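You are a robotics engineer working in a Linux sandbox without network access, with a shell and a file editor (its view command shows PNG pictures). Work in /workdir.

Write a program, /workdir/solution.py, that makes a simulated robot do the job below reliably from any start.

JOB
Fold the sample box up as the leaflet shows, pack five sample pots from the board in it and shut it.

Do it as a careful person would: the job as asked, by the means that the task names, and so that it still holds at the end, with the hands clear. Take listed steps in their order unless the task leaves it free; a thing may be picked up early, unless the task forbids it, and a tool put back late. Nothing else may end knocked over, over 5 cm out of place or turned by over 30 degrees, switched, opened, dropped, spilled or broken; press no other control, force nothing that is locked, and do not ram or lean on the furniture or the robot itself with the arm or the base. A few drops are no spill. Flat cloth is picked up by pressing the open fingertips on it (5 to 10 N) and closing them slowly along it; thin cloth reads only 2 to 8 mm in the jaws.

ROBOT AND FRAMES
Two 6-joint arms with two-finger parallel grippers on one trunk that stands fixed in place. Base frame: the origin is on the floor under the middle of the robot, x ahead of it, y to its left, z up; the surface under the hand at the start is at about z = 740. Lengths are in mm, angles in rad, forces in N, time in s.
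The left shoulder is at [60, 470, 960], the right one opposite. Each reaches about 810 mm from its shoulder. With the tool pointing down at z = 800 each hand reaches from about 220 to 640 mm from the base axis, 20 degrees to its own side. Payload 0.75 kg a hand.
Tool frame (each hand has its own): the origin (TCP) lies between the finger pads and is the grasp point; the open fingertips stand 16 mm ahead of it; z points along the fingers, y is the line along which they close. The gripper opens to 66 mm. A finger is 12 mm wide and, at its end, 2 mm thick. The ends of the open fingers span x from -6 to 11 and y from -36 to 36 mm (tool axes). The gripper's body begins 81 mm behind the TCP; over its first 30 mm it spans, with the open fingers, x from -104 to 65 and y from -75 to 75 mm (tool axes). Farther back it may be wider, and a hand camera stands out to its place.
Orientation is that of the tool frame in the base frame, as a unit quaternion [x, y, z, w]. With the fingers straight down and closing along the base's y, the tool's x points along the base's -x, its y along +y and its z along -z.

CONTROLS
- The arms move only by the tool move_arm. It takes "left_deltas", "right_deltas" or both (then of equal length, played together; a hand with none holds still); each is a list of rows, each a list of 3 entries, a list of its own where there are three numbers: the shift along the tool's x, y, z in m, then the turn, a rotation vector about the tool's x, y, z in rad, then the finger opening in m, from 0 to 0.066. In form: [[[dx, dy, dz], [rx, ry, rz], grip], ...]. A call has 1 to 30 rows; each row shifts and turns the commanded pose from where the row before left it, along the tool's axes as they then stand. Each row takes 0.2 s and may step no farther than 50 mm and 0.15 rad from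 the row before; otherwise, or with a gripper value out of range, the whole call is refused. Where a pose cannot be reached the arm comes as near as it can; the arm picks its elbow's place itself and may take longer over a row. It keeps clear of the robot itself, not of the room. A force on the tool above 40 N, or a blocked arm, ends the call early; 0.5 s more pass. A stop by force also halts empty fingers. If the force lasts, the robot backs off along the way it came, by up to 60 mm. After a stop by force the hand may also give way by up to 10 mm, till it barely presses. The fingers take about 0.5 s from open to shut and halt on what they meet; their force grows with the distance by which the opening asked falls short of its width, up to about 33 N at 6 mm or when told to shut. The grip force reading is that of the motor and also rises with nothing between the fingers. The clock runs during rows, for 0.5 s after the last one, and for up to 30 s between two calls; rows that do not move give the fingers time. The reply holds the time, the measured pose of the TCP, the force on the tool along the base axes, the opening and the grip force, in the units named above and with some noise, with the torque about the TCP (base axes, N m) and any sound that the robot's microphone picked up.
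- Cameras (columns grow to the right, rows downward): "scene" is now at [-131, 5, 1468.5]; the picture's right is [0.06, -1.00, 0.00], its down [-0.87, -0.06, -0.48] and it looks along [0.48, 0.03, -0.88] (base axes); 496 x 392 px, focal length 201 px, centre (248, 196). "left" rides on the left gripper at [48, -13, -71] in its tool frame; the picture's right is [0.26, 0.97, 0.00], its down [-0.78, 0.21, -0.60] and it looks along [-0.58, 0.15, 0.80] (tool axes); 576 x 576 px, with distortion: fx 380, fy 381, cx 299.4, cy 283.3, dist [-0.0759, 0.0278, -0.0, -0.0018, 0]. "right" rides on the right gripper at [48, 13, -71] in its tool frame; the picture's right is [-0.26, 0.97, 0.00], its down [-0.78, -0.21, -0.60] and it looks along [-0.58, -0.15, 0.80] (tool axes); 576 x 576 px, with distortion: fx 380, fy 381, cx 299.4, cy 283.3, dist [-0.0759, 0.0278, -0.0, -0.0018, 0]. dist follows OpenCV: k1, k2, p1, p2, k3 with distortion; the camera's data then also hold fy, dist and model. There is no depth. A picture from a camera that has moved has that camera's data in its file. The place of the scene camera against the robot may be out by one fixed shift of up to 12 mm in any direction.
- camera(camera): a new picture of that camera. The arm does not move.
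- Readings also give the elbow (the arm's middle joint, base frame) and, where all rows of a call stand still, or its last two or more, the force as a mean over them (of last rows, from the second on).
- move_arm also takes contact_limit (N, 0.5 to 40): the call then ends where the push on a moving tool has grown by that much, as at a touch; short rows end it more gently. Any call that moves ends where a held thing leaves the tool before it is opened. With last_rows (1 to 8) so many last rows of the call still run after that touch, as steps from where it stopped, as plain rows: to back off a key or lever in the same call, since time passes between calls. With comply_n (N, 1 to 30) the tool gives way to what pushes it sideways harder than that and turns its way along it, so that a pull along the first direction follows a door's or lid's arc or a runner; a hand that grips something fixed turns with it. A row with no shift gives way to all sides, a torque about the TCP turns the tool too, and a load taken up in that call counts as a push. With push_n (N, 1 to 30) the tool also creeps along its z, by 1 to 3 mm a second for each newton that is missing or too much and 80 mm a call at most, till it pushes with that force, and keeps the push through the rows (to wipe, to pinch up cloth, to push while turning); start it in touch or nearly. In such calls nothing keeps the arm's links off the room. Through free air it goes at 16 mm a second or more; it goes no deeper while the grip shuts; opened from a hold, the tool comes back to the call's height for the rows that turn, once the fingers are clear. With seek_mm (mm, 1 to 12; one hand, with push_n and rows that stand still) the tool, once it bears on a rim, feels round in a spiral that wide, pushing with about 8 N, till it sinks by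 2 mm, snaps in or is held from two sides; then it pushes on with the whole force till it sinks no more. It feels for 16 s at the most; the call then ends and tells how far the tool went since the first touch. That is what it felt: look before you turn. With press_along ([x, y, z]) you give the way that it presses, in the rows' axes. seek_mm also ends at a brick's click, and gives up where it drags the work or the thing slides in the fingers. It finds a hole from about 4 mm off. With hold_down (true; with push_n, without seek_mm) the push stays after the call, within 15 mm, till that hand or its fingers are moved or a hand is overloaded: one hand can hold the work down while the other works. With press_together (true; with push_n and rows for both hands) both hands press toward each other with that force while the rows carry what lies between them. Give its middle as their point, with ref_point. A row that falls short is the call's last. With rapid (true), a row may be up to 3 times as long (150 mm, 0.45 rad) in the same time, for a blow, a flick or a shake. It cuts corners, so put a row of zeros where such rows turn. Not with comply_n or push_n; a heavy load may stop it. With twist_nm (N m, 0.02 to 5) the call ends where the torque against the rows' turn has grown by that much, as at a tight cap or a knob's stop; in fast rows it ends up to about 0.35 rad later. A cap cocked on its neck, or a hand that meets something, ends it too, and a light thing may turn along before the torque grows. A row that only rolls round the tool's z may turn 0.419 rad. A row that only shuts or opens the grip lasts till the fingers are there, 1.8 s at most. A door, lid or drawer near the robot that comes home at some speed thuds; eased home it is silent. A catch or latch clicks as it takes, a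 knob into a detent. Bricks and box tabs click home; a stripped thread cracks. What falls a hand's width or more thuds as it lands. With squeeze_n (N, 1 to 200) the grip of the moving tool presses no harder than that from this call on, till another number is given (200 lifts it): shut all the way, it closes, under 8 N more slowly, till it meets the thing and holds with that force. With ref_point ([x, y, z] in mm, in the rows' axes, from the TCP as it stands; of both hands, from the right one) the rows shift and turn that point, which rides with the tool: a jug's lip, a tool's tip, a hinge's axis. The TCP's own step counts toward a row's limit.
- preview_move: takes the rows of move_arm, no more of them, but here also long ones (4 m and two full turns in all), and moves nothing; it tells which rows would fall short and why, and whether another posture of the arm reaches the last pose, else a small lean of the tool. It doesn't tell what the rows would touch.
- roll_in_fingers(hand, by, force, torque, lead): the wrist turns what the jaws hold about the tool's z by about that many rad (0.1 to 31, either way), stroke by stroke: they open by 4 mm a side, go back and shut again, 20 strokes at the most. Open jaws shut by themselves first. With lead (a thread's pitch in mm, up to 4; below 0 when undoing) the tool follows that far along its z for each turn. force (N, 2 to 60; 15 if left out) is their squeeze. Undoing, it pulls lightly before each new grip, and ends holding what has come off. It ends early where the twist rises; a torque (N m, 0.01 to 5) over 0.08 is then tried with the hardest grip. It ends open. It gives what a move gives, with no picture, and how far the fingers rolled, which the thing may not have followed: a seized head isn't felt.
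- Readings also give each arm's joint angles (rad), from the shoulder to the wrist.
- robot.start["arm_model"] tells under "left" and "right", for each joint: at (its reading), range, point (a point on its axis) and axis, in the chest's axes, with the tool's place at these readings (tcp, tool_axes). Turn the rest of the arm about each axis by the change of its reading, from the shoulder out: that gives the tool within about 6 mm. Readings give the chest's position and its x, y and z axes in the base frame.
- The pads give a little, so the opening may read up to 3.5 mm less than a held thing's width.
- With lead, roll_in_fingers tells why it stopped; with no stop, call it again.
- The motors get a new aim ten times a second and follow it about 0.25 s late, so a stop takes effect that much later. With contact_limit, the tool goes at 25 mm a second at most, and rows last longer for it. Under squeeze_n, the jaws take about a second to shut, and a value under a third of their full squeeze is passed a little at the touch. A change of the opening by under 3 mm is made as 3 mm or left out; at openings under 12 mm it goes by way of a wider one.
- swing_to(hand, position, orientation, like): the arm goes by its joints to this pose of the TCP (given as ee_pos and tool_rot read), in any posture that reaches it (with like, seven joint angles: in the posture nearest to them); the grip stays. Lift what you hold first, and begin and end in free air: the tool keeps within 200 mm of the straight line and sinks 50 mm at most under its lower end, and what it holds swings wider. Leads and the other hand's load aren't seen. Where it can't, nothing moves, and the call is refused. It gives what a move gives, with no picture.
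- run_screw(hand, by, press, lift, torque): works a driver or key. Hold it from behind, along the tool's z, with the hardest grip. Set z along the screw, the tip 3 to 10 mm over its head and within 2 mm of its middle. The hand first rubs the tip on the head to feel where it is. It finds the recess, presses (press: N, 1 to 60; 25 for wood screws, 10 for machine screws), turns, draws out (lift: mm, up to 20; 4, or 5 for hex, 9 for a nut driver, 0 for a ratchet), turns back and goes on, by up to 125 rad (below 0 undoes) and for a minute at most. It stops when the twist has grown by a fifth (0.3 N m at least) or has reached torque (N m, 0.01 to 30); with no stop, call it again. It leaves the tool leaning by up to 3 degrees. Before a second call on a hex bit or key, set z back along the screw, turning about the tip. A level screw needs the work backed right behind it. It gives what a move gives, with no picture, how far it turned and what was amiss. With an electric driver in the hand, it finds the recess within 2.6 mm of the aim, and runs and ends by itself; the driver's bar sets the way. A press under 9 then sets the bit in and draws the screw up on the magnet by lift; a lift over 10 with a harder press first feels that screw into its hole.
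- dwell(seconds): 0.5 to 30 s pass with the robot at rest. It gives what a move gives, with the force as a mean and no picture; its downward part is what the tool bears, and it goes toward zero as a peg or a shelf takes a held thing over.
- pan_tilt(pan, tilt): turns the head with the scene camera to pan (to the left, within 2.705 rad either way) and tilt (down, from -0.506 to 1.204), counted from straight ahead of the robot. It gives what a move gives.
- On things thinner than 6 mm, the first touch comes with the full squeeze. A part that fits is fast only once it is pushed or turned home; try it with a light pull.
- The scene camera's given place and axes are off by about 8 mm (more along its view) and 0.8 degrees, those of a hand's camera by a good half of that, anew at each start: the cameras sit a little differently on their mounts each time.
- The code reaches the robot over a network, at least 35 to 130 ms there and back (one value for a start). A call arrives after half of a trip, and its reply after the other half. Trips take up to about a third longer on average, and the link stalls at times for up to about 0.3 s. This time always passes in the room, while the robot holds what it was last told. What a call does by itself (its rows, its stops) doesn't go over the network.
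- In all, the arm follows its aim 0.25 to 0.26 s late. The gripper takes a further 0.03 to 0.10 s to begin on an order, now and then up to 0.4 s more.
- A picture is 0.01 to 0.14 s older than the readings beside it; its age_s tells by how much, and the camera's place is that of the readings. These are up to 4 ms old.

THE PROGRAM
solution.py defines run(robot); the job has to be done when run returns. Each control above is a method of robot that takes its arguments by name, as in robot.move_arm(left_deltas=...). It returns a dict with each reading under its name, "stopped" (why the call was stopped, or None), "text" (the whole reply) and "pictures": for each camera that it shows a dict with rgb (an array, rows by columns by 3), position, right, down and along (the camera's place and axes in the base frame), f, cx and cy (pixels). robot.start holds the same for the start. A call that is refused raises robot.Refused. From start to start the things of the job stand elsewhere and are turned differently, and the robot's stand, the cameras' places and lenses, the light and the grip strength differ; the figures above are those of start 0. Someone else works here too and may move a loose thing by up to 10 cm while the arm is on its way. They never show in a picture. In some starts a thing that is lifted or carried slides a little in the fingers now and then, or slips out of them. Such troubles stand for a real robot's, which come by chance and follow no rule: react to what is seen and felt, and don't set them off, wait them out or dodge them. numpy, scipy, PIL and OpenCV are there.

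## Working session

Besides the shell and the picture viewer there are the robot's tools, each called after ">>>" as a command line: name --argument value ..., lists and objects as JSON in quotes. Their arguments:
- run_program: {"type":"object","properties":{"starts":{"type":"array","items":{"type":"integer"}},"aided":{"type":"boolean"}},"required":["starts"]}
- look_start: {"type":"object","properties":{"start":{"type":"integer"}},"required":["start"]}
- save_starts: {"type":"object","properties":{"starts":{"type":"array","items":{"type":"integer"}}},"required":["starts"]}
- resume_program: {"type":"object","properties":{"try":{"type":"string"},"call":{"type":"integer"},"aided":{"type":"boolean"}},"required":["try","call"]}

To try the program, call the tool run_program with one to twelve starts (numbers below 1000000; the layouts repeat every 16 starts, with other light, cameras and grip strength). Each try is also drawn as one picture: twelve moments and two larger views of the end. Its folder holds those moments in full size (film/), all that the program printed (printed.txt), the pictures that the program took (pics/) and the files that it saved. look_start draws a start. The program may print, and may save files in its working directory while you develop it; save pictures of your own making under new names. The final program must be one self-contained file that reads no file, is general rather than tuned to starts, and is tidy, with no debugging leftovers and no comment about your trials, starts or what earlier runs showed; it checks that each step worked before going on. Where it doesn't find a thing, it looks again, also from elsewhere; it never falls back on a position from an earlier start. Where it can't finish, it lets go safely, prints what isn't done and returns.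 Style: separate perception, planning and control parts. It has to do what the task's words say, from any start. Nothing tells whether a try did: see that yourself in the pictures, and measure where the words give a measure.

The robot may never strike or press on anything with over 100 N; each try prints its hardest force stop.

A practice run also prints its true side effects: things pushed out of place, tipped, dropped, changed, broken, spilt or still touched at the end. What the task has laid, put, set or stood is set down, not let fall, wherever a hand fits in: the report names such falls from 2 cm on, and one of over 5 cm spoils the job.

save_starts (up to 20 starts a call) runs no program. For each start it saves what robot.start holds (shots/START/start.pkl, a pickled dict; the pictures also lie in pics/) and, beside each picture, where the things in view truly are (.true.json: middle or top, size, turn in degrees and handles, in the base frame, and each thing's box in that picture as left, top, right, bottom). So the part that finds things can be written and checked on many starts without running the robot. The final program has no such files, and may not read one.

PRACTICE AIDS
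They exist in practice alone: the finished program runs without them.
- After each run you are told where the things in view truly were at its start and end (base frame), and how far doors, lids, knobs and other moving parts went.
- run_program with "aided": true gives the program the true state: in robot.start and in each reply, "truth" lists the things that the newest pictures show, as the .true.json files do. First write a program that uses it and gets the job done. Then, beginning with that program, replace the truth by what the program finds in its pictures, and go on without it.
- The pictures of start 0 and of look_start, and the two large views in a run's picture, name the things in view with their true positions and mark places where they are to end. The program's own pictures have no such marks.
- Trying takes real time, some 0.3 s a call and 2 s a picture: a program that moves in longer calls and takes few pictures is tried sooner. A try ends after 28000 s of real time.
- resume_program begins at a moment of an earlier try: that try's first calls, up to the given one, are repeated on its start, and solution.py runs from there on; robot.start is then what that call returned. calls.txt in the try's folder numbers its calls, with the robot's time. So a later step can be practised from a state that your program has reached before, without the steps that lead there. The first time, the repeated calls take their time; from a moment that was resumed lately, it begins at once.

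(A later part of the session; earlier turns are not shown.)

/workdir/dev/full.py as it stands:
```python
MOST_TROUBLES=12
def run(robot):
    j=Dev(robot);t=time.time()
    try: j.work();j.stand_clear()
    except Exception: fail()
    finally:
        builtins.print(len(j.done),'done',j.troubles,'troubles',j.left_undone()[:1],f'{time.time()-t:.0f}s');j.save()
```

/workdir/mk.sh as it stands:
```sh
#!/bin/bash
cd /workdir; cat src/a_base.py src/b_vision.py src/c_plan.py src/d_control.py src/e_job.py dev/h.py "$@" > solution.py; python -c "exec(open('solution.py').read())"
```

```bash
cd /workdir; grep -v "  fit" runs/134_start158/out.txt | cut -c1-150 | head -22
```

```text
/workdir/runs/133_start158/marks.pkl
resume before front wall' 705.8 705.8
  plan front wall left -7 8.0175
== before front wall'' call 279 t 706 473,123,-131 RS:84 RFE:83 RBE:83 LS:87 LFE:85 LBE:85
   seat 1.2 | 472,122,-131 
   seat 0.9 | 472,122,-131 
   rock -3.9 -4.4 -463.0 25.0 | 472,122,-132 WT:16 IW:27
   rock -6.8 -4.0 -463.0 24.2 | 472,121,-132 IW:40
   STOP 306 move_arm stopped in row 17 (left hand): the held thing left the tool; the commanded pose is now the
   rock -8.0 -3.1 -463.0 26.9 | 472,121,-132 IW:46
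   stood | 472,121,-132 FW:59 WT:14 IW:41
   the inner wall 2.5 | 472,121,-132 FW:31 WT:0 IW:12
   the inner wall 3.8 | 472,121,-132 FW:16 WT:82 IW:31
   rolled | 472,121,-132 RS:90 RFE:90 FW:88 WT:97 IW:49 LS:90 LFE:90
   the inner wall 8.4 | 472,121,-132 WT:71 IW:109
   sheared 9.0 | 472,121,-132 FW:90 WT:79 IW:102
   SOUND 324 ['heard: click, click'] ['heard']
   sheared 9.4 | 471,122,-131 WT:80 IW:100
   sheared 9.2 | 470,122,-131 
   seen 89.5 85.8 | 470,122,-131 
== front wall call 333 t 850 470,122,-131 
```

```bash
cd /workdir; for s in 144 145 146 149 151 152 155 157; do echo "--- $s"; grep -v "   fit" runs/131_start$s/out.txt | grep -B4 "TROUBLE" | grep -v "^--" | cut -c1-135 | grep -E "TROUBLE|STOP|move_arm|before|SHORT" ; done
```

```text
--- 144
   TROUBLE a pot is not where it was | 442,80,-28 
--- 145
--- 146
   TROUBLE a pot has moved | 326,139,2 
--- 149
   TROUBLE the right front ear may not have stayed | 429,134,-153 
   TROUBLE the flap does not go in behind the front wall | 422,85,-26 
--- 151
   TROUBLE the box is not where it was | 317,153,3 
== before pots' call 535 t 1275 317,153,3 
   TROUBLE a pot is not where it was | 317,153,3 
--- 152
   TROUBLE the right front ear may not have stayed | 453,187,-126 
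--- 155
--- 157
      47 move_arm l [326.9 291.2 758.1] F[-2.  1. 12.] g0.0 4
      48 move_arm l [327.1 291.3 758. ] F[-6.  5. 22.] g0.0 2
      49 move_arm l [345.4 274.9 758.1] F[ 3. -2.  4.] g0.0 5
   STOP 49 move_arm stopped in row 4 (left hand): the force on the tool passed its limit at 40 N (the readings
   TROUBLE the left hand was stopped: stopped in row 4 (left hand): the force on the tool passed its limit at 40 N (the readings are fr
      66 move_arm l [374.9 273.7 758. ] F[-3.  2. 14.] g0.0 4
      67 move_arm l [375.  273.7 758. ] F[-4.  3. 20.] g0.0 2
      68 move_arm l [388.3 263.1 758.4] F[ 4. -3.  1.] g9.8 3
   STOP 68 move_arm stopped in row 3 (left hand): the force on the tool passed its limit at 40 N (the readings
   TROUBLE the left hand was stopped: stopped in row 3 (left hand): the force on the tool passed its limit at 40 N (the readings are fr
   TROUBLE the right front ear may not have stayed | 469,204,-112 
      234 move_arm l [331.2 268.7 760.2] F[-2.  2.  7.] g65.5 4
      235 move_arm l [331.1 268.9 760.2] F[ 1. -1. 14.] g66.0 2
      236 move_arm l [358.3 252.8 758.1] F[-1.  1.  4.] g2.2 17
   STOP 236 move_arm stopped in row 16 (left hand): the force on the tool passed its limit at 40 N (the reading
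   TROUBLE the left hand was stopped: stopped in row 16 (left hand): the force on the tool passed its limit at 40 N (the readings are f
      514 move_arm l [454.9 326.1 760.3] F[-4.  3. 15.] g65.8 15
      515 move_arm l [444.7 326.6 758.3] F[ 4. -1. 13.] g43.4 9
      516 move_arm l [431.6 321.5 771.2] F[-0. -1.  4.] g38.1 23
   STOP 516 move_arm stopped in row 23 (left hand): the force on the tool passed its limit at 40 N (the reading
   TROUBLE the left hand was stopped: stopped in row 23 (left hand): the force on the tool passed its limit at 40 N (the readings are f
== before pots call 590 t 1443 333,143,8 
   TROUBLE a pot has moved | 333,143,8 
```

```bash
cd /workdir; ./mk.sh dev/full.py; cp -r src tmp/src_r135
```

```text
(no output)
```

>>> run_program --starts '[147,150,153,158,149,148,154,156,159,173,171,160]' --aided true

```text
start 147: the program ran to its end; ended at 1516 s after 612 calls; force stops 0; side effects: none; picture: runs/135_start147/film.png
truly, at the start (base frame, mm): sample box middle [341.0, 211.0, 741.0], turned -88.0 degrees; sample pot middle [330.0, -129.0, 761.0], turned 37.0 degrees; sample box inside top [342.0, 211.0, 743.0], turned -88.0 degrees; sample pot middle [283.0, -58.0, 761.0], turned 71.0 degrees; sample pot middle [373.0, -50.0, 761.0], turned 54.0 degrees; sample pot middle [377.0, -200.0, 761.0], turned 3.0 degrees; sample pot middle [420.0, -121.0, 761.0], turned 20.0 degrees; sample box right side middle [344.0, 85.0, 741.0], turned to 0.0 degrees (shut 90.0, open 0.0); sample box right front ear middle [244.0, 82.0, 741.0], turned to -0.0 degrees (shut 90.0, open 0.0); sample box front wall middle [242.0, 208.0, 741.0], turned to -0.0 degrees (shut 90.0, open 0.0); sample box right back ear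 middle [442.0, 88.0, 741.0], turned to 0.0 degrees (shut 90.0, open 0.0); board middle [363.0, -107.0, 744.0], turned 33.0 degrees; sample box back wall middle [439.0, 214.0, 741.0], turned to -0.0 degrees (shut 90.0, open 0.0); sample box left side middle [337.0, 337.0, 741.0], turned to 0.0 degrees (shut 90.0, open 0.0); sample box right lid wing middle [539.0, 101.0, 741.0], turned to 0.0 degrees (shut 90.0, open 0.0); sample box left front ear middle [237.0, 334.0, 741.0], turned to -0.0 degrees (shut 90.0, open 0.0)
truly, at the end (base frame, mm): sample box inside top [306.0, 155.0, 743.0], turned 1.0 degrees
truly, parts that move: sample box right side turns from 90 (shut) to 0 (open) degrees: 0 at the start, 0 to 143.2 on the way, 89.3 at the end; sample box right front ear turns from 90 (shut) to 0 (open) degrees: -0 at the start, -14.8 to 141.2 on the way, 89.6 at the end; sample box front wall turns from 90 (shut) to 0 (open) degrees: -0 at the start, -0.1 to 90.5 on the way, 89.5 at the end; sample box right back ear turns from 90 (shut) to 0 (open) degrees: 0 at the start, -15.1 to 143 on the way, 89.5 at the end; sample box back wall turns from 90 (shut) to 0 (open) degrees: -0 at the start, -0.9 to 90.5 on the way, 88.8 at the end; sample box left side turns from 90 (shut) to 0 (open) degrees: 0 at the start, 0 to 148.2 on the way, 89.7 at the end; sample box right lid wing turns from 90 (shut) to 0 (open) degrees: 0 at the start, 0 to 171.4 on the way, 101.3 at the end; sample box left front ear turns from 90 (shut) to 0 (open) degrees: -0 at the start, -27.8 to 145.7 on the way, 89.6 at the end
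16 done 0 troubles [] 1837s

start 150: the program ran to its end; ended at 1546 s after 640 calls; force stops 0; side effects: none; picture: runs/135_start150/film.png
truly, at the start (base frame, mm): sample box middle [370.0, 232.0, 741.0], turned -65.0 degrees; sample pot middle [491.0, -49.0, 761.0], turned -165.0 degrees; sample box inside top [371.0, 233.0, 743.0], turned -65.0 degrees; sample pot middle [404.0, -22.0, 761.0], turned 178.0 degrees; sample pot middle [506.0, -132.0, 761.0], turned -131.0 degrees; sample pot middle [420.0, -105.0, 761.0], turned -148.0 degrees; sample pot middle [475.0, 35.0, 761.0], turned 161.0 degrees; sample box back wall middle [459.0, 275.0, 741.0], turned to -0.0 degrees (shut 90.0, open 0.0); sample box left side middle [316.0, 346.0, 741.0], turned to 0.0 degrees (shut 90.0, open 0.0); sample box left back ear middle [405.0, 388.0, 741.0], turned to 0.0 degrees (shut 90.0, open 0.0); sample box right side middle [424.0, 118.0, 741.0], turned to 0.0 degrees (shut 90.0, open 0.0); sample box right back ear middle [512.0, 161.0, 741.0], turned to 0.0 degrees (shut 90.0, open 0.0); sample box front wall middle [280.0, 190.0, 741.0], turned to -0.0 degrees (shut 90.0, open 0.0); sample box lid middle [544.0, 315.0, 741.0], turned to -0.0 degrees (shut 90.0, open 0.0); sample box wall top middle [255.0, 178.0, 741.0], turned to -0.0 degrees (shut 90.0, open 0.0); board middle [451.0, -56.0, 744.0], turned -169.0 degrees
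truly, at the end (base frame, mm): sample box inside top [312.0, 158.0, 743.0], turned 3.0 degrees
truly, parts that move: sample box back wall turns from 90 (shut) to 0 (open) degrees: -0 at the start, -0.8 to 90.5 on the way, 88.9 at the end; sample box left side turns from 90 (shut) to 0 (open) degrees: 0 at the start, 0 to 145.7 on the way, 89.2 at the end; sample box left back ear turns from 90 (shut) to 0 (open) degrees: 0 at the start, -21.8 to 144.4 on the way, 89.5 at the end; sample box right side turns from 90 (shut) to 0 (open) degrees: 0 at the start, 0 to 143.5 on the way, 89.2 at the end; sample box right back ear turns from 90 (shut) to 0 (open) degrees: 0 at the start, -16.4 to 140.4 on the way, 89.5 at the end; sample box front wall turns from 90 (shut) to 0 (open) degrees: -0 at the start, -0.3 to 90.8 on the way, 89.4 at the end; sample box lid turns from 90 (shut) to 0 (open) degrees: -0 at the start, -1.1 to 91.7 on the way, 91.7 at the end; sample box wall top turns from 90 (shut) to 0 (open) degrees: -0 at the start, -0 to 100.9 on the way, 83.6 at the end
16 done 1 troubles [] 1852s

start 153: the program ran to its end; ended at 1560 s after 657 calls; force stops 0; side effects: none; picture: runs/135_start153/film.png
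truly, at the start (base frame, mm): sample box middle [344.0, 172.0, 741.0], turned -68.0 degrees; sample pot middle [455.0, -207.0, 761.0], turned -122.0 degrees; sample box inside top [346.0, 172.0, 743.0], turned -68.0 degrees; sample pot middle [426.0, -127.0, 761.0], turned -156.0 degrees; sample pot middle [397.0, -47.0, 761.0], turned 170.0 degrees; sample pot middle [336.0, -115.0, 761.0], turned -173.0 degrees; sample pot middle [365.0, -194.0, 761.0], turned -139.0 degrees; sample box right side middle [391.0, 55.0, 741.0], turned to 0.0 degrees (shut 90.0, open 0.0); sample box right front ear middle [298.0, 18.0, 741.0], turned to -0.0 degrees (shut 90.0, open 0.0); sample box front wall middle [253.0, 135.0, 741.0], turned to -0.0 degrees (shut 90.0, open 0.0); sample box wall top middle [227.0, 125.0, 741.0], turned to -0.0 degrees (shut 90.0, open 0.0); sample box right back ear middle [482.0, 91.0, 741.0], turned to 0.0 degrees (shut 90.0, open 0.0); sample box inner wall middle [201.0, 115.0, 741.0], turned to -0.0 degrees (shut 90.0, open 0.0); sample box back wall middle [436.0, 208.0, 741.0], turned to -0.0 degrees (shut 90.0, open 0.0); board middle [388.0, -141.0, 744.0], turned -160.0 degrees; sample box left side middle [298.0, 289.0, 741.0], turned to 0.0 degrees (shut 90.0, open 0.0)
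truly, at the end (base frame, mm): sample box middle [342.0, 141.0, 741.0], turned -2.0 degrees
truly, parts that move: sample box right side turns from 90 (shut) to 0 (open) degrees: 0 at the start, 0 to 143.3 on the way, 89.2 at the end; sample box right front ear turns from 90 (shut) to 0 (open) degrees: -0 at the start, -15.2 to 142.2 on the way, 89.6 at the end; sample box front wall turns from 90 (shut) to 0 (open) degrees: -0 at the start, -0.1 to 90.7 on the way, 89.4 at the end; sample box wall top turns from 90 (shut) to 0 (open) degrees: -0 at the start, -0 to 100.2 on the way, 84.1 at the end; sample box right back ear turns from 90 (shut) to 0 (open) degrees: 0 at the start, -15.8 to 147 on the way, 89.6 at the end; sample box inner wall turns from 90 (shut) to 0 (open) degrees: -0 at the start, -0.1 to 109.4 on the way, 95.1 at the end; sample box back wall turns from 90 (shut) to 0 (open) degrees: -0 at the start, -0.8 to 90.6 on the way, 89.5 at the end; sample box left side turns from 90 (shut) to 0 (open) degrees: 0 at the start, 0 to 145.8 on the way, 89.2 at the end
16 done 1 troubles [] 1847s

start 158: the program ran to its end; ended at 1592 s after 674 calls; force stops 0; side effects: none; picture: runs/135_start158/film.png
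truly, at the start (base frame, mm): sample box middle [338.0, 290.0, 741.0], turned -123.0 degrees; sample pot middle [368.0, -85.0, 761.0], turned -78.0 degrees; sample box inside top [340.0, 289.0, 743.0], turned -123.0 degrees; sample pot middle [421.0, -158.0, 761.0], turned -61.0 degrees; sample pot middle [452.0, -73.0, 761.0], turned -44.0 degrees; sample pot middle [284.0, -97.0, 761.0], turned -112.0 degrees; sample pot middle [337.0, -170.0, 761.0], turned -95.0 degrees; board middle [374.0, -125.0, 744.0], turned -82.0 degrees; sample box back wall middle [421.0, 235.0, 741.0], turned to -0.0 degrees (shut 90.0, open 0.0); sample box right side middle [269.0, 184.0, 741.0], turned to 0.0 degrees (shut 90.0, open 0.0); sample box right back ear middle [351.0, 130.0, 741.0], turned to 0.0 degrees (shut 90.0, open 0.0); sample box front wall middle [256.0, 344.0, 741.0], turned to -0.0 degrees (shut 90.0, open 0.0); sample box lid middle [499.0, 184.0, 741.0], turned to 0.0 degrees (shut 90.0, open 0.0); sample box left side middle [408.0, 395.0, 741.0], turned to 0.0 degrees (shut 90.0, open 0.0); sample box wall top middle [232.0, 359.0, 741.0], turned to -0.0 degrees (shut 90.0, open 0.0); sample box right lid wing middle [437.0, 86.0, 741.0], turned to 0.0 degrees (shut 90.0, open 0.0)
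truly, at the end (base frame, mm): sample box middle [386.0, 116.0, 741.0], turned -1.0 degrees
truly, parts that move: sample box back wall turns from 90 (shut) to 0 (open) degrees: -0 at the start, -0.2 to 90.6 on the way, 87.5 at the end; sample box right side turns from 90 (shut) to 0 (open) degrees: 0 at the start, 0 to 142.2 on the way, 89.3 at the end; sample box right back ear turns from 90 (shut) to 0 (open) degrees: 0 at the start, -13.1 to 143.2 on the way, 89.4 at the end; sample box front wall turns from 90 (shut) to 0 (open) degrees: -0 at the start, -0.1 to 90.5 on the way, 89.5 at the end; sample box lid turns from 90 (shut) to 0 (open) degrees: 0 at the start, -0.9 to 92.7 on the way, 92.4 at the end; sample box left side turns from 90 (shut) to 0 (open) degrees: 0 at the start, 0 to 145.2 on the way, 89.7 at the end; sample box wall top turns from 90 (shut) to 0 (open) degrees: -0 at the start, -0 to 97.2 on the way, 82.2 at the end; sample box right lid wing turns from 90 (shut) to 0 (open) degrees: 0 at the start, 0 to 172 on the way, 101.1 at the end
16 done 1 troubles [] 1896s

start 149: the program ran to its end; ended at 1548 s after 653 calls; force stops 0; side effects: none; picture: runs/135_start149/film.png
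truly, at the start (base frame, mm): sample box middle [301.0, 221.0, 741.0], turned 27.0 degrees; sample pot middle [240.0, -67.0, 761.0], turned 65.0 degrees; sample box inside top [300.0, 223.0, 743.0], turned 27.0 degrees; sample pot middle [318.0, -219.0, 761.0], turned -3.0 degrees; sample pot middle [370.0, -144.0, 761.0], turned 14.0 degrees; sample pot middle [331.0, -69.0, 761.0], turned 48.0 degrees; sample pot middle [279.0, -143.0, 761.0], turned 31.0 degrees; board middle [315.0, -125.0, 744.0], turned 27.0 degrees; sample box front wall middle [345.0, 133.0, 741.0], turned to -0.0 degrees (shut 90.0, open 0.0); sample box wall top middle [358.0, 108.0, 741.0], turned to -0.0 degrees (shut 90.0, open 0.0); sample box inner wall middle [370.0, 84.0, 741.0], turned to -0.0 degrees (shut 90.0, open 0.0); sample box left front ear middle [234.0, 75.0, 741.0], turned to -0.0 degrees (shut 90.0, open 0.0); sample box left side middle [188.0, 164.0, 741.0], turned to 0.0 degrees (shut 90.0, open 0.0); sample box right front ear middle [458.0, 189.0, 741.0], turned to -0.0 degrees (shut 90.0, open 0.0); sample box right side middle [413.0, 278.0, 741.0], turned to 0.0 degrees (shut 90.0, open 0.0); sample box back wall middle [256.0, 309.0, 741.0], turned to -0.0 degrees (shut 90.0, open 0.0)
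truly, at the end (base frame, mm): sample box middle [372.0, 127.0, 741.0], turned 0.0 degrees
truly, parts that move: sample box front wall turns from 90 (shut) to 0 (open) degrees: -0 at the start, -0.1 to 90.5 on the way, 89.4 at the end; sample box wall top turns from 90 (shut) to 0 (open) degrees: -0 at the start, -0 to 98 on the way, 83.1 at the end; sample box inner wall turns from 90 (shut) to 0 (open) degrees: -0 at the start, -0.1 to 109.8 on the way, 96 at the end; sample box left front ear turns from 90 (shut) to 0 (open) degrees: -0 at the start, -17.8 to 143.1 on the way, 89.6 at the end; sample box left side turns from 90 (shut) to 0 (open) degrees: 0 at the start, 0 to 144.2 on the way, 89.7 at the end; sample box right front ear turns from 90 (shut) to 0 (open) degrees: -0 at the start, -19.8 to 134.3 on the way, 89.6 at the end; sample box right side turns from 90 (shut) to 0 (open) degrees: 0 at the start, 0 to 145 on the way, 89.3 at the end; sample box back wall turns from 90 (shut) to 0 (open) degrees: -0 at the start, -0.9 to 90.6 on the way, 87.5 at the end
16 done 1 troubles [] 1844s

start 148: the program ran to its end; ended at 1991 s after 885 calls; force stops 0; side effects: none; picture: runs/135_start148/film.png
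truly, at the start (base frame, mm): sample box middle [350.0, 170.0, 741.0], turned -4.0 degrees; sample pot middle [398.0, -191.0, 761.0], turned 113.0 degrees; sample box inside top [350.0, 171.0, 743.0], turned -4.0 degrees; sample pot middle [347.0, -258.0, 761.0], turned 147.0 degrees; sample pot middle [295.0, -326.0, 761.0], turned -179.0 degrees; sample pot middle [257.0, -244.0, 761.0], turned 164.0 degrees; sample pot middle [309.0, -176.0, 761.0], turned 130.0 degrees; sample box inner wall middle [339.0, 16.0, 741.0], turned to -0.0 degrees (shut 90.0, open 0.0); sample box wall top middle [341.0, 43.0, 741.0], turned to -0.0 degrees (shut 90.0, open 0.0); sample box front wall middle [343.0, 71.0, 741.0], turned to -0.0 degrees (shut 90.0, open 0.0); sample box left front ear middle [217.0, 80.0, 741.0], turned to -0.0 degrees (shut 90.0, open 0.0); board middle [315.0, -234.0, 744.0], turned 143.0 degrees; sample box right front ear middle [468.0, 61.0, 741.0], turned to -0.0 degrees (shut 90.0, open 0.0); sample box left side middle [224.0, 179.0, 741.0], turned to 0.0 degrees (shut 90.0, open 0.0); sample box right side middle [476.0, 160.0, 741.0], turned to 0.0 degrees (shut 90.0, open 0.0); sample box back wall middle [358.0, 268.0, 741.0], turned to -0.0 degrees (shut 90.0, open 0.0)
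truly, at the end (base frame, mm): sample box middle [345.0, 184.0, 741.0], turned 166.0 degrees; sample pot middle [397.0, 174.0, 755.0], turned -5.0 degrees; sample box inside top [345.0, 183.0, 743.0], turned 166.0 degrees; sample pot middle [333.0, 155.0, 755.0], turned -169.0 degrees; sample pot middle [379.0, 127.0, 755.0], turned 36.0 degrees; sample pot middle [302.0, 220.0, 755.0], turned 107.0 degrees; sample pot middle [295.0, -326.0, 761.0], turned -179.0 degrees; board middle [315.0, -234.0, 744.0], turned 143.0 degrees
truly, parts that move: sample box inner wall turns from 90 (shut) to 0 (open) degrees: -0 at the start, -0.3 to 109 on the way, 93.8 at the end; sample box wall top turns from 90 (shut) to 0 (open) degrees: -0 at the start, -0 to 103.5 on the way, 85.4 at the end; sample box front wall turns from 90 (shut) to 0 (open) degrees: -0 at the start, -0.2 to 90.5 on the way, 89.4 at the end; sample box left front ear turns from 90 (shut) to 0 (open) degrees: -0 at the start, -12.7 to 135.2 on the way, 89.6 at the end; sample box right front ear turns from 90 (shut) to 0 (open) degrees: -0 at the start, -16.9 to 146 on the way, 89.6 at the end; sample box left side turns from 90 (shut) to 0 (open) degrees: 0 at the start, 0 to 142.2 on the way, 89 at the end; sample box right side turns from 90 (shut) to 0 (open) degrees: 0 at the start, 0 to 143.8 on the way, 91.6 at the end; sample box back wall turns from 90 (shut) to 0 (open) degrees: -0 at the start, -0.6 to 88.2 on the way, 35.3 at the end
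Traceback (most recent call last): | File "solution.py", line 2826, in pack | File "solution.py", line 2835, in recover | File "solution.py", line 2821, in pack | <run_path>.Trouble: no pot is in sight and in reach
14 done 13 troubles ['pots'] 2304s

start 154: the program ran to its end; ended at 1938 s after 825 calls; force stops 1, the hardest at 41 N; side effects: none; picture: runs/135_start154/film.png
truly, at the start (base frame, mm): sample box middle [326.0, 103.0, 741.0], turned -29.0 degrees; sample pot middle [381.0, -243.0, 761.0], turned -70.0 degrees; sample box inside top [327.0, 104.0, 743.0], turned -29.0 degrees; sample pot middle [444.0, -106.0, 761.0], turned -19.0 degrees; sample pot middle [373.0, -153.0, 761.0], turned -53.0 degrees; sample pot middle [302.0, -199.0, 761.0], turned -87.0 degrees; sample pot middle [452.0, -196.0, 761.0], turned -36.0 degrees; board middle [395.0, -186.0, 744.0], turned -57.0 degrees; sample box right front ear middle [387.0, -46.0, 741.0], turned to -0.0 degrees (shut 90.0, open 0.0); sample box front wall middle [277.0, 16.0, 741.0], turned to -0.0 degrees (shut 90.0, open 0.0); sample box right side middle [436.0, 41.0, 741.0], turned to 0.0 degrees (shut 90.0, open 0.0); sample box back wall middle [374.0, 189.0, 741.0], turned to -0.0 degrees (shut 90.0, open 0.0); sample box wall top middle [264.0, -8.0, 741.0], turned to -0.0 degrees (shut 90.0, open 0.0); sample box right back ear middle [484.0, 127.0, 741.0], turned to 0.0 degrees (shut 90.0, open 0.0); sample box inner wall middle [250.0, -32.0, 741.0], turned to -0.0 degrees (shut 90.0, open 0.0); sample box left side middle [216.0, 164.0, 741.0], turned to 0.0 degrees (shut 90.0, open 0.0)
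truly, at the end (base frame, mm): sample box middle [338.0, 141.0, 741.0], turned -1.0 degrees; board middle [394.0, -187.0, 744.0], turned -56.0 degrees
truly, parts that move: sample box right front ear turns from 90 (shut) to 0 (open) degrees: -0 at the start, -12 to 139.4 on the way, 89.6 at the end; sample box front wall turns from 90 (shut) to 0 (open) degrees: -0 at the start, -0.2 to 91.4 on the way, 89.5 at the end; sample box right side turns from 90 (shut) to 0 (open) degrees: 0 at the start, 0 to 140.3 on the way, 89.3 at the end; sample box back wall turns from 90 (shut) to 0 (open) degrees: -0 at the start, -0.7 to 90.5 on the way, 89.8 at the end; sample box wall top turns from 90 (shut) to 0 (open) degrees: -0 at the start, -0 to 105.3 on the way, 82.4 at the end; sample box right back ear turns from 90 (shut) to 0 (open) degrees: 0 at the start, -12 to 152.5 on the way, 89.6 at the end; sample box inner wall turns from 90 (shut) to 0 (open) degrees: -0 at the start, -1.9 to 109.9 on the way, 96.7 at the end; sample box left side turns from 90 (shut) to 0 (open) degrees: 0 at the start, 0 to 142.4 on the way, 89.2 at the end
16 done 2 troubles [] 2238s

start 156: the program ran to its end; ended at 1602 s after 682 calls; force stops 0; side effects: none; picture: runs/135_start156/film.png
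truly, at the start (base frame, mm): sample box middle [336.0, 203.0, 741.0], turned -102.0 degrees; sample pot middle [415.0, -126.0, 761.0], turned 168.0 degrees; sample box inside top [337.0, 203.0, 743.0], turned -102.0 degrees; sample pot middle [552.0, -64.0, 761.0], turned 117.0 degrees; sample pot middle [462.0, -55.0, 761.0], turned 134.0 degrees; sample pot middle [458.0, -205.0, 761.0], turned -175.0 degrees; sample pot middle [505.0, -135.0, 761.0], turned 151.0 degrees; sample box right side middle [310.0, 80.0, 741.0], turned to 0.0 degrees (shut 90.0, open 0.0); sample box back wall middle [432.0, 184.0, 741.0], turned to -0.0 degrees (shut 90.0, open 0.0); sample box front wall middle [239.0, 223.0, 741.0], turned to -0.0 degrees (shut 90.0, open 0.0); sample box right back ear middle [407.0, 60.0, 741.0], turned to 0.0 degrees (shut 90.0, open 0.0); sample box right front ear middle [213.0, 100.0, 741.0], turned to -0.0 degrees (shut 90.0, open 0.0); sample box wall top middle [212.0, 229.0, 741.0], turned to -0.0 degrees (shut 90.0, open 0.0); sample box inner wall middle [185.0, 234.0, 741.0], turned to -0.0 degrees (shut 90.0, open 0.0); sample box left side middle [361.0, 327.0, 741.0], turned to 0.0 degrees (shut 90.0, open 0.0); board middle [472.0, -112.0, 744.0], turned 147.0 degrees
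truly, at the end (base frame, mm): 
truly, parts that move: sample box right side turns from 90 (shut) to 0 (open) degrees: 0 at the start, 0 to 142.7 on the way, 89.4 at the end; sample box back wall turns from 90 (shut) to 0 (open) degrees: -0 at the start, -0.9 to 90.5 on the way, 87.8 at the end; sample box front wall turns from 90 (shut) to 0 (open) degrees: -0 at the start, -0.1 to 90.8 on the way, 89.4 at the end; sample box right back ear turns from 90 (shut) to 0 (open) degrees: 0 at the start, -15.5 to 147.1 on the way, 89.4 at the end; sample box right front ear turns from 90 (shut) to 0 (open) degrees: -0 at the start, -14.9 to 139.9 on the way, 89.6 at the end; sample box wall top turns from 90 (shut) to 0 (open) degrees: -0 at the start, -0 to 105 on the way, 85.4 at the end; sample box inner wall turns from 90 (shut) to 0 (open) degrees: -0 at the start, -1.7 to 108.8 on the way, 93.7 at the end; sample box left side turns from 90 (shut) to 0 (open) degrees: 0 at the start, 0 to 144.3 on the way, 89.3 at the end
16 done 2 troubles [] 1941s

start 159: the program ran to its end; ended at 1749 s after 730 calls; force stops 0; side effects: none; picture: runs/135_start159/film.png
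truly, at the start (base frame, mm): sample box middle [381.0, 261.0, 741.0], turned -51.0 degrees; sample pot middle [469.0, -88.0, 761.0], turned 134.0 degrees; sample box inside top [382.0, 262.0, 743.0], turned -51.0 degrees; sample pot middle [513.0, -167.0, 761.0], turned 151.0 degrees; sample pot middle [423.0, -159.0, 761.0], turned 168.0 degrees; sample pot middle [467.0, -238.0, 761.0], turned -175.0 degrees; sample pot middle [559.0, -95.0, 761.0], turned 117.0 degrees; sample box front wall middle [304.0, 199.0, 741.0], turned to -0.0 degrees (shut 90.0, open 0.0); sample box right front ear middle [382.0, 100.0, 741.0], turned to -0.0 degrees (shut 90.0, open 0.0); sample box right side middle [460.0, 162.0, 741.0], turned to 0.0 degrees (shut 90.0, open 0.0); sample box wall top middle [282.0, 181.0, 741.0], turned to -0.0 degrees (shut 90.0, open 0.0); sample box inner wall middle [261.0, 164.0, 741.0], turned to -0.0 degrees (shut 90.0, open 0.0); sample box back wall middle [458.0, 322.0, 741.0], turned to -0.0 degrees (shut 90.0, open 0.0); sample box right back ear middle [537.0, 224.0, 741.0], turned to 0.0 degrees (shut 90.0, open 0.0); sample box left front ear middle [224.0, 296.0, 741.0], turned to -0.0 degrees (shut 90.0, open 0.0); sample box left side middle [302.0, 359.0, 741.0], turned to 0.0 degrees (shut 90.0, open 0.0)
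truly, at the end (base frame, mm): sample box middle [407.0, 106.0, 741.0], turned 1.0 degrees
truly, parts that move: sample box front wall turns from 90 (shut) to 0 (open) degrees: -0 at the start, -0.1 to 90.8 on the way, 89.4 at the end; sample box right front ear turns from 90 (shut) to 0 (open) degrees: -0 at the start, -16.3 to 140.8 on the way, 89.6 at the end; sample box right side turns from 90 (shut) to 0 (open) degrees: 0 at the start, 0 to 143.6 on the way, 89.4 at the end; sample box wall top turns from 90 (shut) to 0 (open) degrees: -0 at the start, -0 to 99.9 on the way, 84.4 at the end; sample box inner wall turns from 90 (shut) to 0 (open) degrees: -0 at the start, -0.1 to 109.4 on the way, 94.8 at the end; sample box back wall turns from 90 (shut) to 0 (open) degrees: -0 at the start, -0.3 to 90.6 on the way, 87.5 at the end; sample box right back ear turns from 90 (shut) to 0 (open) degrees: 0 at the start, -16.6 to 150 on the way, 89.4 at the end; sample box left front ear turns from 90 (shut) to 0 (open) degrees: -0 at the start, -20.6 to 144.7 on the way, 89.6 at the end
16 done 2 troubles [] 2035s

start 173: the program ran to its end; ended at 1636 s after 687 calls; force stops 0; side effects: none; picture: runs/135_start173/film.png
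truly, at the start (base frame, mm): sample box middle [304.0, 292.0, 741.0], turned -96.0 degrees; sample pot middle [363.0, -121.0, 761.0], turned 157.0 degrees; sample box inside top [306.0, 292.0, 743.0], turned -96.0 degrees; sample pot middle [325.0, -196.0, 761.0], turned -169.0 degrees; sample pot middle [402.0, -45.0, 761.0], turned 123.0 degrees; sample pot middle [311.0, -46.0, 761.0], turned 140.0 degrees; sample pot middle [273.0, -122.0, 761.0], turned 174.0 degrees; board middle [328.0, -103.0, 744.0], turned 153.0 degrees; sample box back wall middle [402.0, 282.0, 741.0], turned to -0.0 degrees (shut 90.0, open 0.0); sample box lid middle [495.0, 272.0, 741.0], turned to -0.0 degrees (shut 90.0, open 0.0); sample box left back ear middle [415.0, 407.0, 741.0], turned to 0.0 degrees (shut 90.0, open 0.0); sample box right back ear middle [388.0, 157.0, 741.0], turned to 0.0 degrees (shut 90.0, open 0.0); sample box left lid wing middle [510.0, 387.0, 741.0], turned to 0.0 degrees (shut 90.0, open 0.0); sample box right lid wing middle [486.0, 157.0, 741.0], turned to 0.0 degrees (shut 90.0, open 0.0); sample box lid flap middle [584.0, 263.0, 741.0], turned to 0.0 degrees (shut 90.0, open 0.0); sample box left side middle [317.0, 418.0, 741.0], turned to 0.0 degrees (shut 90.0, open 0.0)
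truly, at the end (base frame, mm): sample box middle [334.0, 147.0, 741.0], turned -1.0 degrees; box leaflet middle [557.0, 623.0, 873.0], turned -98.0 degrees
truly, parts that move: sample box back wall turns from 90 (shut) to 0 (open) degrees: -0 at the start, -0.2 to 90.6 on the way, 87.5 at the end; sample box lid turns from 90 (shut) to 0 (open) degrees: -0 at the start, -0.6 to 93.4 on the way, 93.3 at the end; sample box left back ear turns from 90 (shut) to 0 (open) degrees: 0 at the start, -10.3 to 145.8 on the way, 89.4 at the end; sample box right back ear turns from 90 (shut) to 0 (open) degrees: 0 at the start, -16.5 to 145 on the way, 89.4 at the end; sample box left lid wing turns from 90 (shut) to 0 (open) degrees: 0 at the start, 0 to 170.9 on the way, 100.8 at the end; sample box right lid wing turns from 90 (shut) to 0 (open) degrees: 0 at the start, 0 to 171.4 on the way, 101.2 at the end; sample box lid flap turns from 90 (shut) to 0 (open) degrees: 0 at the start, -5.9 to 115.1 on the way, 86.4 at the end; sample box left side turns from 90 (shut) to 0 (open) degrees: 0 at the start, 0 to 140.7 on the way, 89.4 at the end
16 done 1 troubles [] 1954s

start 171: the program ran to its end; ended at 1873 s after 764 calls; force stops 0; side effects: none; picture: runs/135_start171/film.png
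truly, at the start (base frame, mm): sample box middle [327.0, 128.0, 741.0], turned -80.0 degrees; sample pot middle [309.0, -106.0, 761.0], turned 85.0 degrees; sample box inside top [329.0, 129.0, 743.0], turned -80.0 degrees; sample pot middle [311.0, -197.0, 761.0], turned 68.0 degrees; sample pot middle [235.0, -159.0, 761.0], turned 102.0 degrees; sample pot middle [387.0, -235.0, 761.0], turned 34.0 degrees; sample pot middle [385.0, -144.0, 761.0], turned 51.0 degrees; sample box front wall middle [230.0, 111.0, 741.0], turned to -0.0 degrees (shut 90.0, open 0.0); sample box wall top middle [202.0, 106.0, 741.0], turned to -0.0 degrees (shut 90.0, open 0.0); sample box right front ear middle [251.0, -13.0, 741.0], turned to -0.0 degrees (shut 90.0, open 0.0); sample box right side middle [349.0, 4.0, 741.0], turned to 0.0 degrees (shut 90.0, open 0.0); sample box inner wall middle [175.0, 101.0, 741.0], turned to -0.0 degrees (shut 90.0, open 0.0); board middle [329.0, -161.0, 744.0], turned 64.0 degrees; sample box back wall middle [424.0, 146.0, 741.0], turned to -0.0 degrees (shut 90.0, open 0.0); sample box left front ear middle [206.0, 235.0, 741.0], turned to -0.0 degrees (shut 90.0, open 0.0); sample box right back ear middle [446.0, 22.0, 741.0], turned to 0.0 degrees (shut 90.0, open 0.0)
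truly, at the end (base frame, mm): sample box middle [372.0, 76.0, 741.0], turned 1.0 degrees; box leaflet middle [562.0, 531.0, 873.0], turned -85.0 degrees; board middle [329.0, -161.0, 744.0], turned 64.0 degrees
truly, parts that move: sample box front wall turns from 90 (shut) to 0 (open) degrees: -0 at the start, -0.1 to 90.5 on the way, 89.5 at the end; sample box wall top turns from 90 (shut) to 0 (open) degrees: -0 at the start, -0 to 97.7 on the way, 81.8 at the end; sample box right front ear turns from 90 (shut) to 0 (open) degrees: -0 at the start, -16.4 to 140.3 on the way, 89.6 at the end; sample box right side turns from 90 (shut) to 0 (open) degrees: 0 at the start, 0 to 143.6 on the way, 89.3 at the end; sample box inner wall turns from 90 (shut) to 0 (open) degrees: -0 at the start, -0.2 to 109.7 on the way, 97.3 at the end; sample box back wall turns from 90 (shut) to 0 (open) degrees: -0 at the start, -0.9 to 90.5 on the way, 87.5 at the end; sample box left front ear turns from 90 (shut) to 0 (open) degrees: -0 at the start, -26.9 to 143.5 on the way, 89.6 at the end; sample box right back ear turns from 90 (shut) to 0 (open) degrees: 0 at the start, -16.7 to 145.9 on the way, 89.4 at the end
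16 done 3 troubles [] 2173s

start 160: the program ran to its end; ended at 1614 s after 680 calls; force stops 0; side effects: none; picture: runs/135_start160/film.png
truly, at the start (base frame, mm): sample box middle [409.0, 206.0, 741.0], turned -19.0 degrees; sample pot middle [424.0, -297.0, 761.0], turned -157.0 degrees; sample box inside top [409.0, 208.0, 743.0], turned -19.0 degrees; sample pot middle [445.0, -215.0, 761.0], turned 169.0 degrees; sample pot middle [357.0, -236.0, 761.0], turned -174.0 degrees; sample pot middle [467.0, -133.0, 761.0], turned 135.0 degrees; sample pot middle [378.0, -154.0, 761.0], turned 152.0 degrees; sample box front wall middle [377.0, 112.0, 741.0], turned to -0.0 degrees (shut 90.0, open 0.0); sample box wall top middle [369.0, 86.0, 741.0], turned to -0.0 degrees (shut 90.0, open 0.0); board middle [406.0, -205.0, 744.0], turned 165.0 degrees; sample box left front ear middle [258.0, 151.0, 741.0], turned to -0.0 degrees (shut 90.0, open 0.0); sample box inner wall middle [360.0, 60.0, 741.0], turned to -0.0 degrees (shut 90.0, open 0.0); sample box left side middle [289.0, 246.0, 741.0], turned to 0.0 degrees (shut 90.0, open 0.0); sample box right front ear middle [497.0, 71.0, 741.0], turned to -0.0 degrees (shut 90.0, open 0.0); sample box right side middle [528.0, 166.0, 741.0], turned to 0.0 degrees (shut 90.0, open 0.0); sample box back wall middle [440.0, 300.0, 741.0], turned to -0.0 degrees (shut 90.0, open 0.0)
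truly, at the end (base frame, mm): sample box inside top [334.0, 150.0, 743.0], turned -35.0 degrees; board middle [406.0, -205.0, 744.0], turned 165.0 degrees
truly, parts that move: sample box front wall turns from 90 (shut) to 0 (open) degrees: -0 at the start, -0.5 to 90.8 on the way, 89.4 at the end; sample box wall top turns from 90 (shut) to 0 (open) degrees: -0 at the start, -0 to 105.9 on the way, 85.3 at the end; sample box left front ear turns from 90 (shut) to 0 (open) degrees: -0 at the start, -13.8 to 148.7 on the way, 89.6 at the end; sample box inner wall turns from 90 (shut) to 0 (open) degrees: -0 at the start, -2.3 to 109.4 on the way, 93.9 at the end; sample box left side turns from 90 (shut) to 0 (open) degrees: 0 at the start, 0 to 142.6 on the way, 89.4 at the end; sample box right front ear turns from 90 (shut) to 0 (open) degrees: -0 at the start, -6.4 to 141.5 on the way, 89.6 at the end; sample box right side turns from 90 (shut) to 0 (open) degrees: 0 at the start, 0 to 138.8 on the way, 89.4 at the end; sample box back wall turns from 90 (shut) to 0 (open) degrees: -0 at the start, -0.9 to 90.6 on the way, 87.5 at the end
16 done 0 troubles [] 1911s
```

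```bash
cd /workdir; grep -v "   fit" runs/135_start148/out.txt | cut -c1-220 | tail -70; ls runs/135_start148
```

```text
   lowered [-1.8 -0.4 -0.3] 8.7 | 280,477,177 
   stands [-0.5  0.6  0. ] | 280,477,177 
== pot'''''' call 703 t 1659 280,477,177 
  carry left [269.   1. 740.] [231. 454. 743.] 13 lean 24.0
   pot [-0.6 -0.5  0. ] | 280,477,177 
   again [0.3 0.1 0. ] | 280,477,177 
   lowered [ 0.1  1.8 -2. ] 1.4 | 280,477,177 
   the pot is not 39.3 | 280,477,177 
   lowered [-2.2  0.5 -1.4] 6.6 | 287,719,176 RBE:88 BW:35 LF:84
   TROUBLE the box is not where it was | 287,719,176 
   found | 287,719,176 RS:92 LF:68
   stock 2 3 | 287,719,176 
== before pots''' call 751 t 1747 287,719,176 
  carry left [267.   3. 740.] [243. 750. 743.] 11 lean 24.0
   pot [-0.1 -2.3  0. ] | 287,719,176 
   again [0.1 0.5 0. ] | 287,719,176 
   lowered [-2.4  3.3 -3.4] 1.2 | 287,719,176 
   the pot is not 39.0 | 287,719,176 
   the pot has sl 39.0 | 287,719,176 
   lowered [-1.1 -2.5 -1.3] 1.9 | 287,719,176 
   stands [-0.6 -3.3  0. ] | 287,719,176 
== pot''''''' call 770 t 1781 287,719,176 
   TROUBLE no pot is in sight and in reach | 287,719,176 
   found | 287,719,176 
   stock 1 4 | 287,719,176 
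   station [308.8 196.4 176.2] | 287,719,176 
   the wall is no 1.8 | 287,719,176 
== before pots'''' call 796 t 1830 303,200,176 
   TROUBLE no pot is in sight and in reach | 303,200,176 
   found | 303,200,176 
   stock 1 4 | 303,200,176 
   station [353.2 187.6 165.7] | 303,200,176 
   the wall is no 1.8 | 302,199,176 
== before pots''''' call 820 t 1870 345,184,166 
   TROUBLE no pot is in sight and in reach | 345,184,166 
   found | 345,184,166 
   stock 1 4 | 345,184,166 
   station [351.3 189.9 166.3] | 345,184,166 
== before pots'''''' call 833 t 1889 345,184,166 
   TROUBLE no pot is in sight and in reach | 345,184,166 
   found | 345,184,166 
   stock 1 4 | 345,184,166 
   station [353.6 190.2 166.5] | 345,184,166 
== before pots''''''' call 846 t 1914 345,184,166 
   TROUBLE no pot is in sight and in reach | 345,184,166 
   found | 345,184,166 
   stock 1 4 | 345,184,166 
   station [353.5 189.9 166.5] | 345,184,166 
== before pots'''''''' call 859 t 1939 345,184,166 
   TROUBLE no pot is in sight and in reach | 345,184,166 
   found | 345,184,166 
   stock 1 4 | 345,184,166 
   station [353.5 189.9 166.5] | 345,184,166 
== before pots''''''''' call 872 t 1965 345,184,166 
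   TROUBLE no pot is in sight and in reach | 345,184,166 
   found | 345,184,166 
   stock 1 4 | 345,184,166 
   station [353.7 190.1 166.5] | 345,184,166 
== before pots'''''''''' call 885 t 1991 345,184,166 
   TROUBLE no pot is in sight and in reach | 345,184,166 
Traceback (most recent call last):
  File "solution.py", line 2826, in pack
    self.recover(trouble)
    ~~~~~~~~~~~~^^^^^^^^^
  File "solution.py", line 2835, in recover
    raise trouble
  File "solution.py", line 2821, in pack
    raise Trouble('no pot is in sight and in reach')
<run_path>.Trouble: no pot is in sight and in reach

calls.txt
film
film.png
log.txt
looks.pkl
marks.pkl
out.txt
pics
printed.txt
solution.py
```

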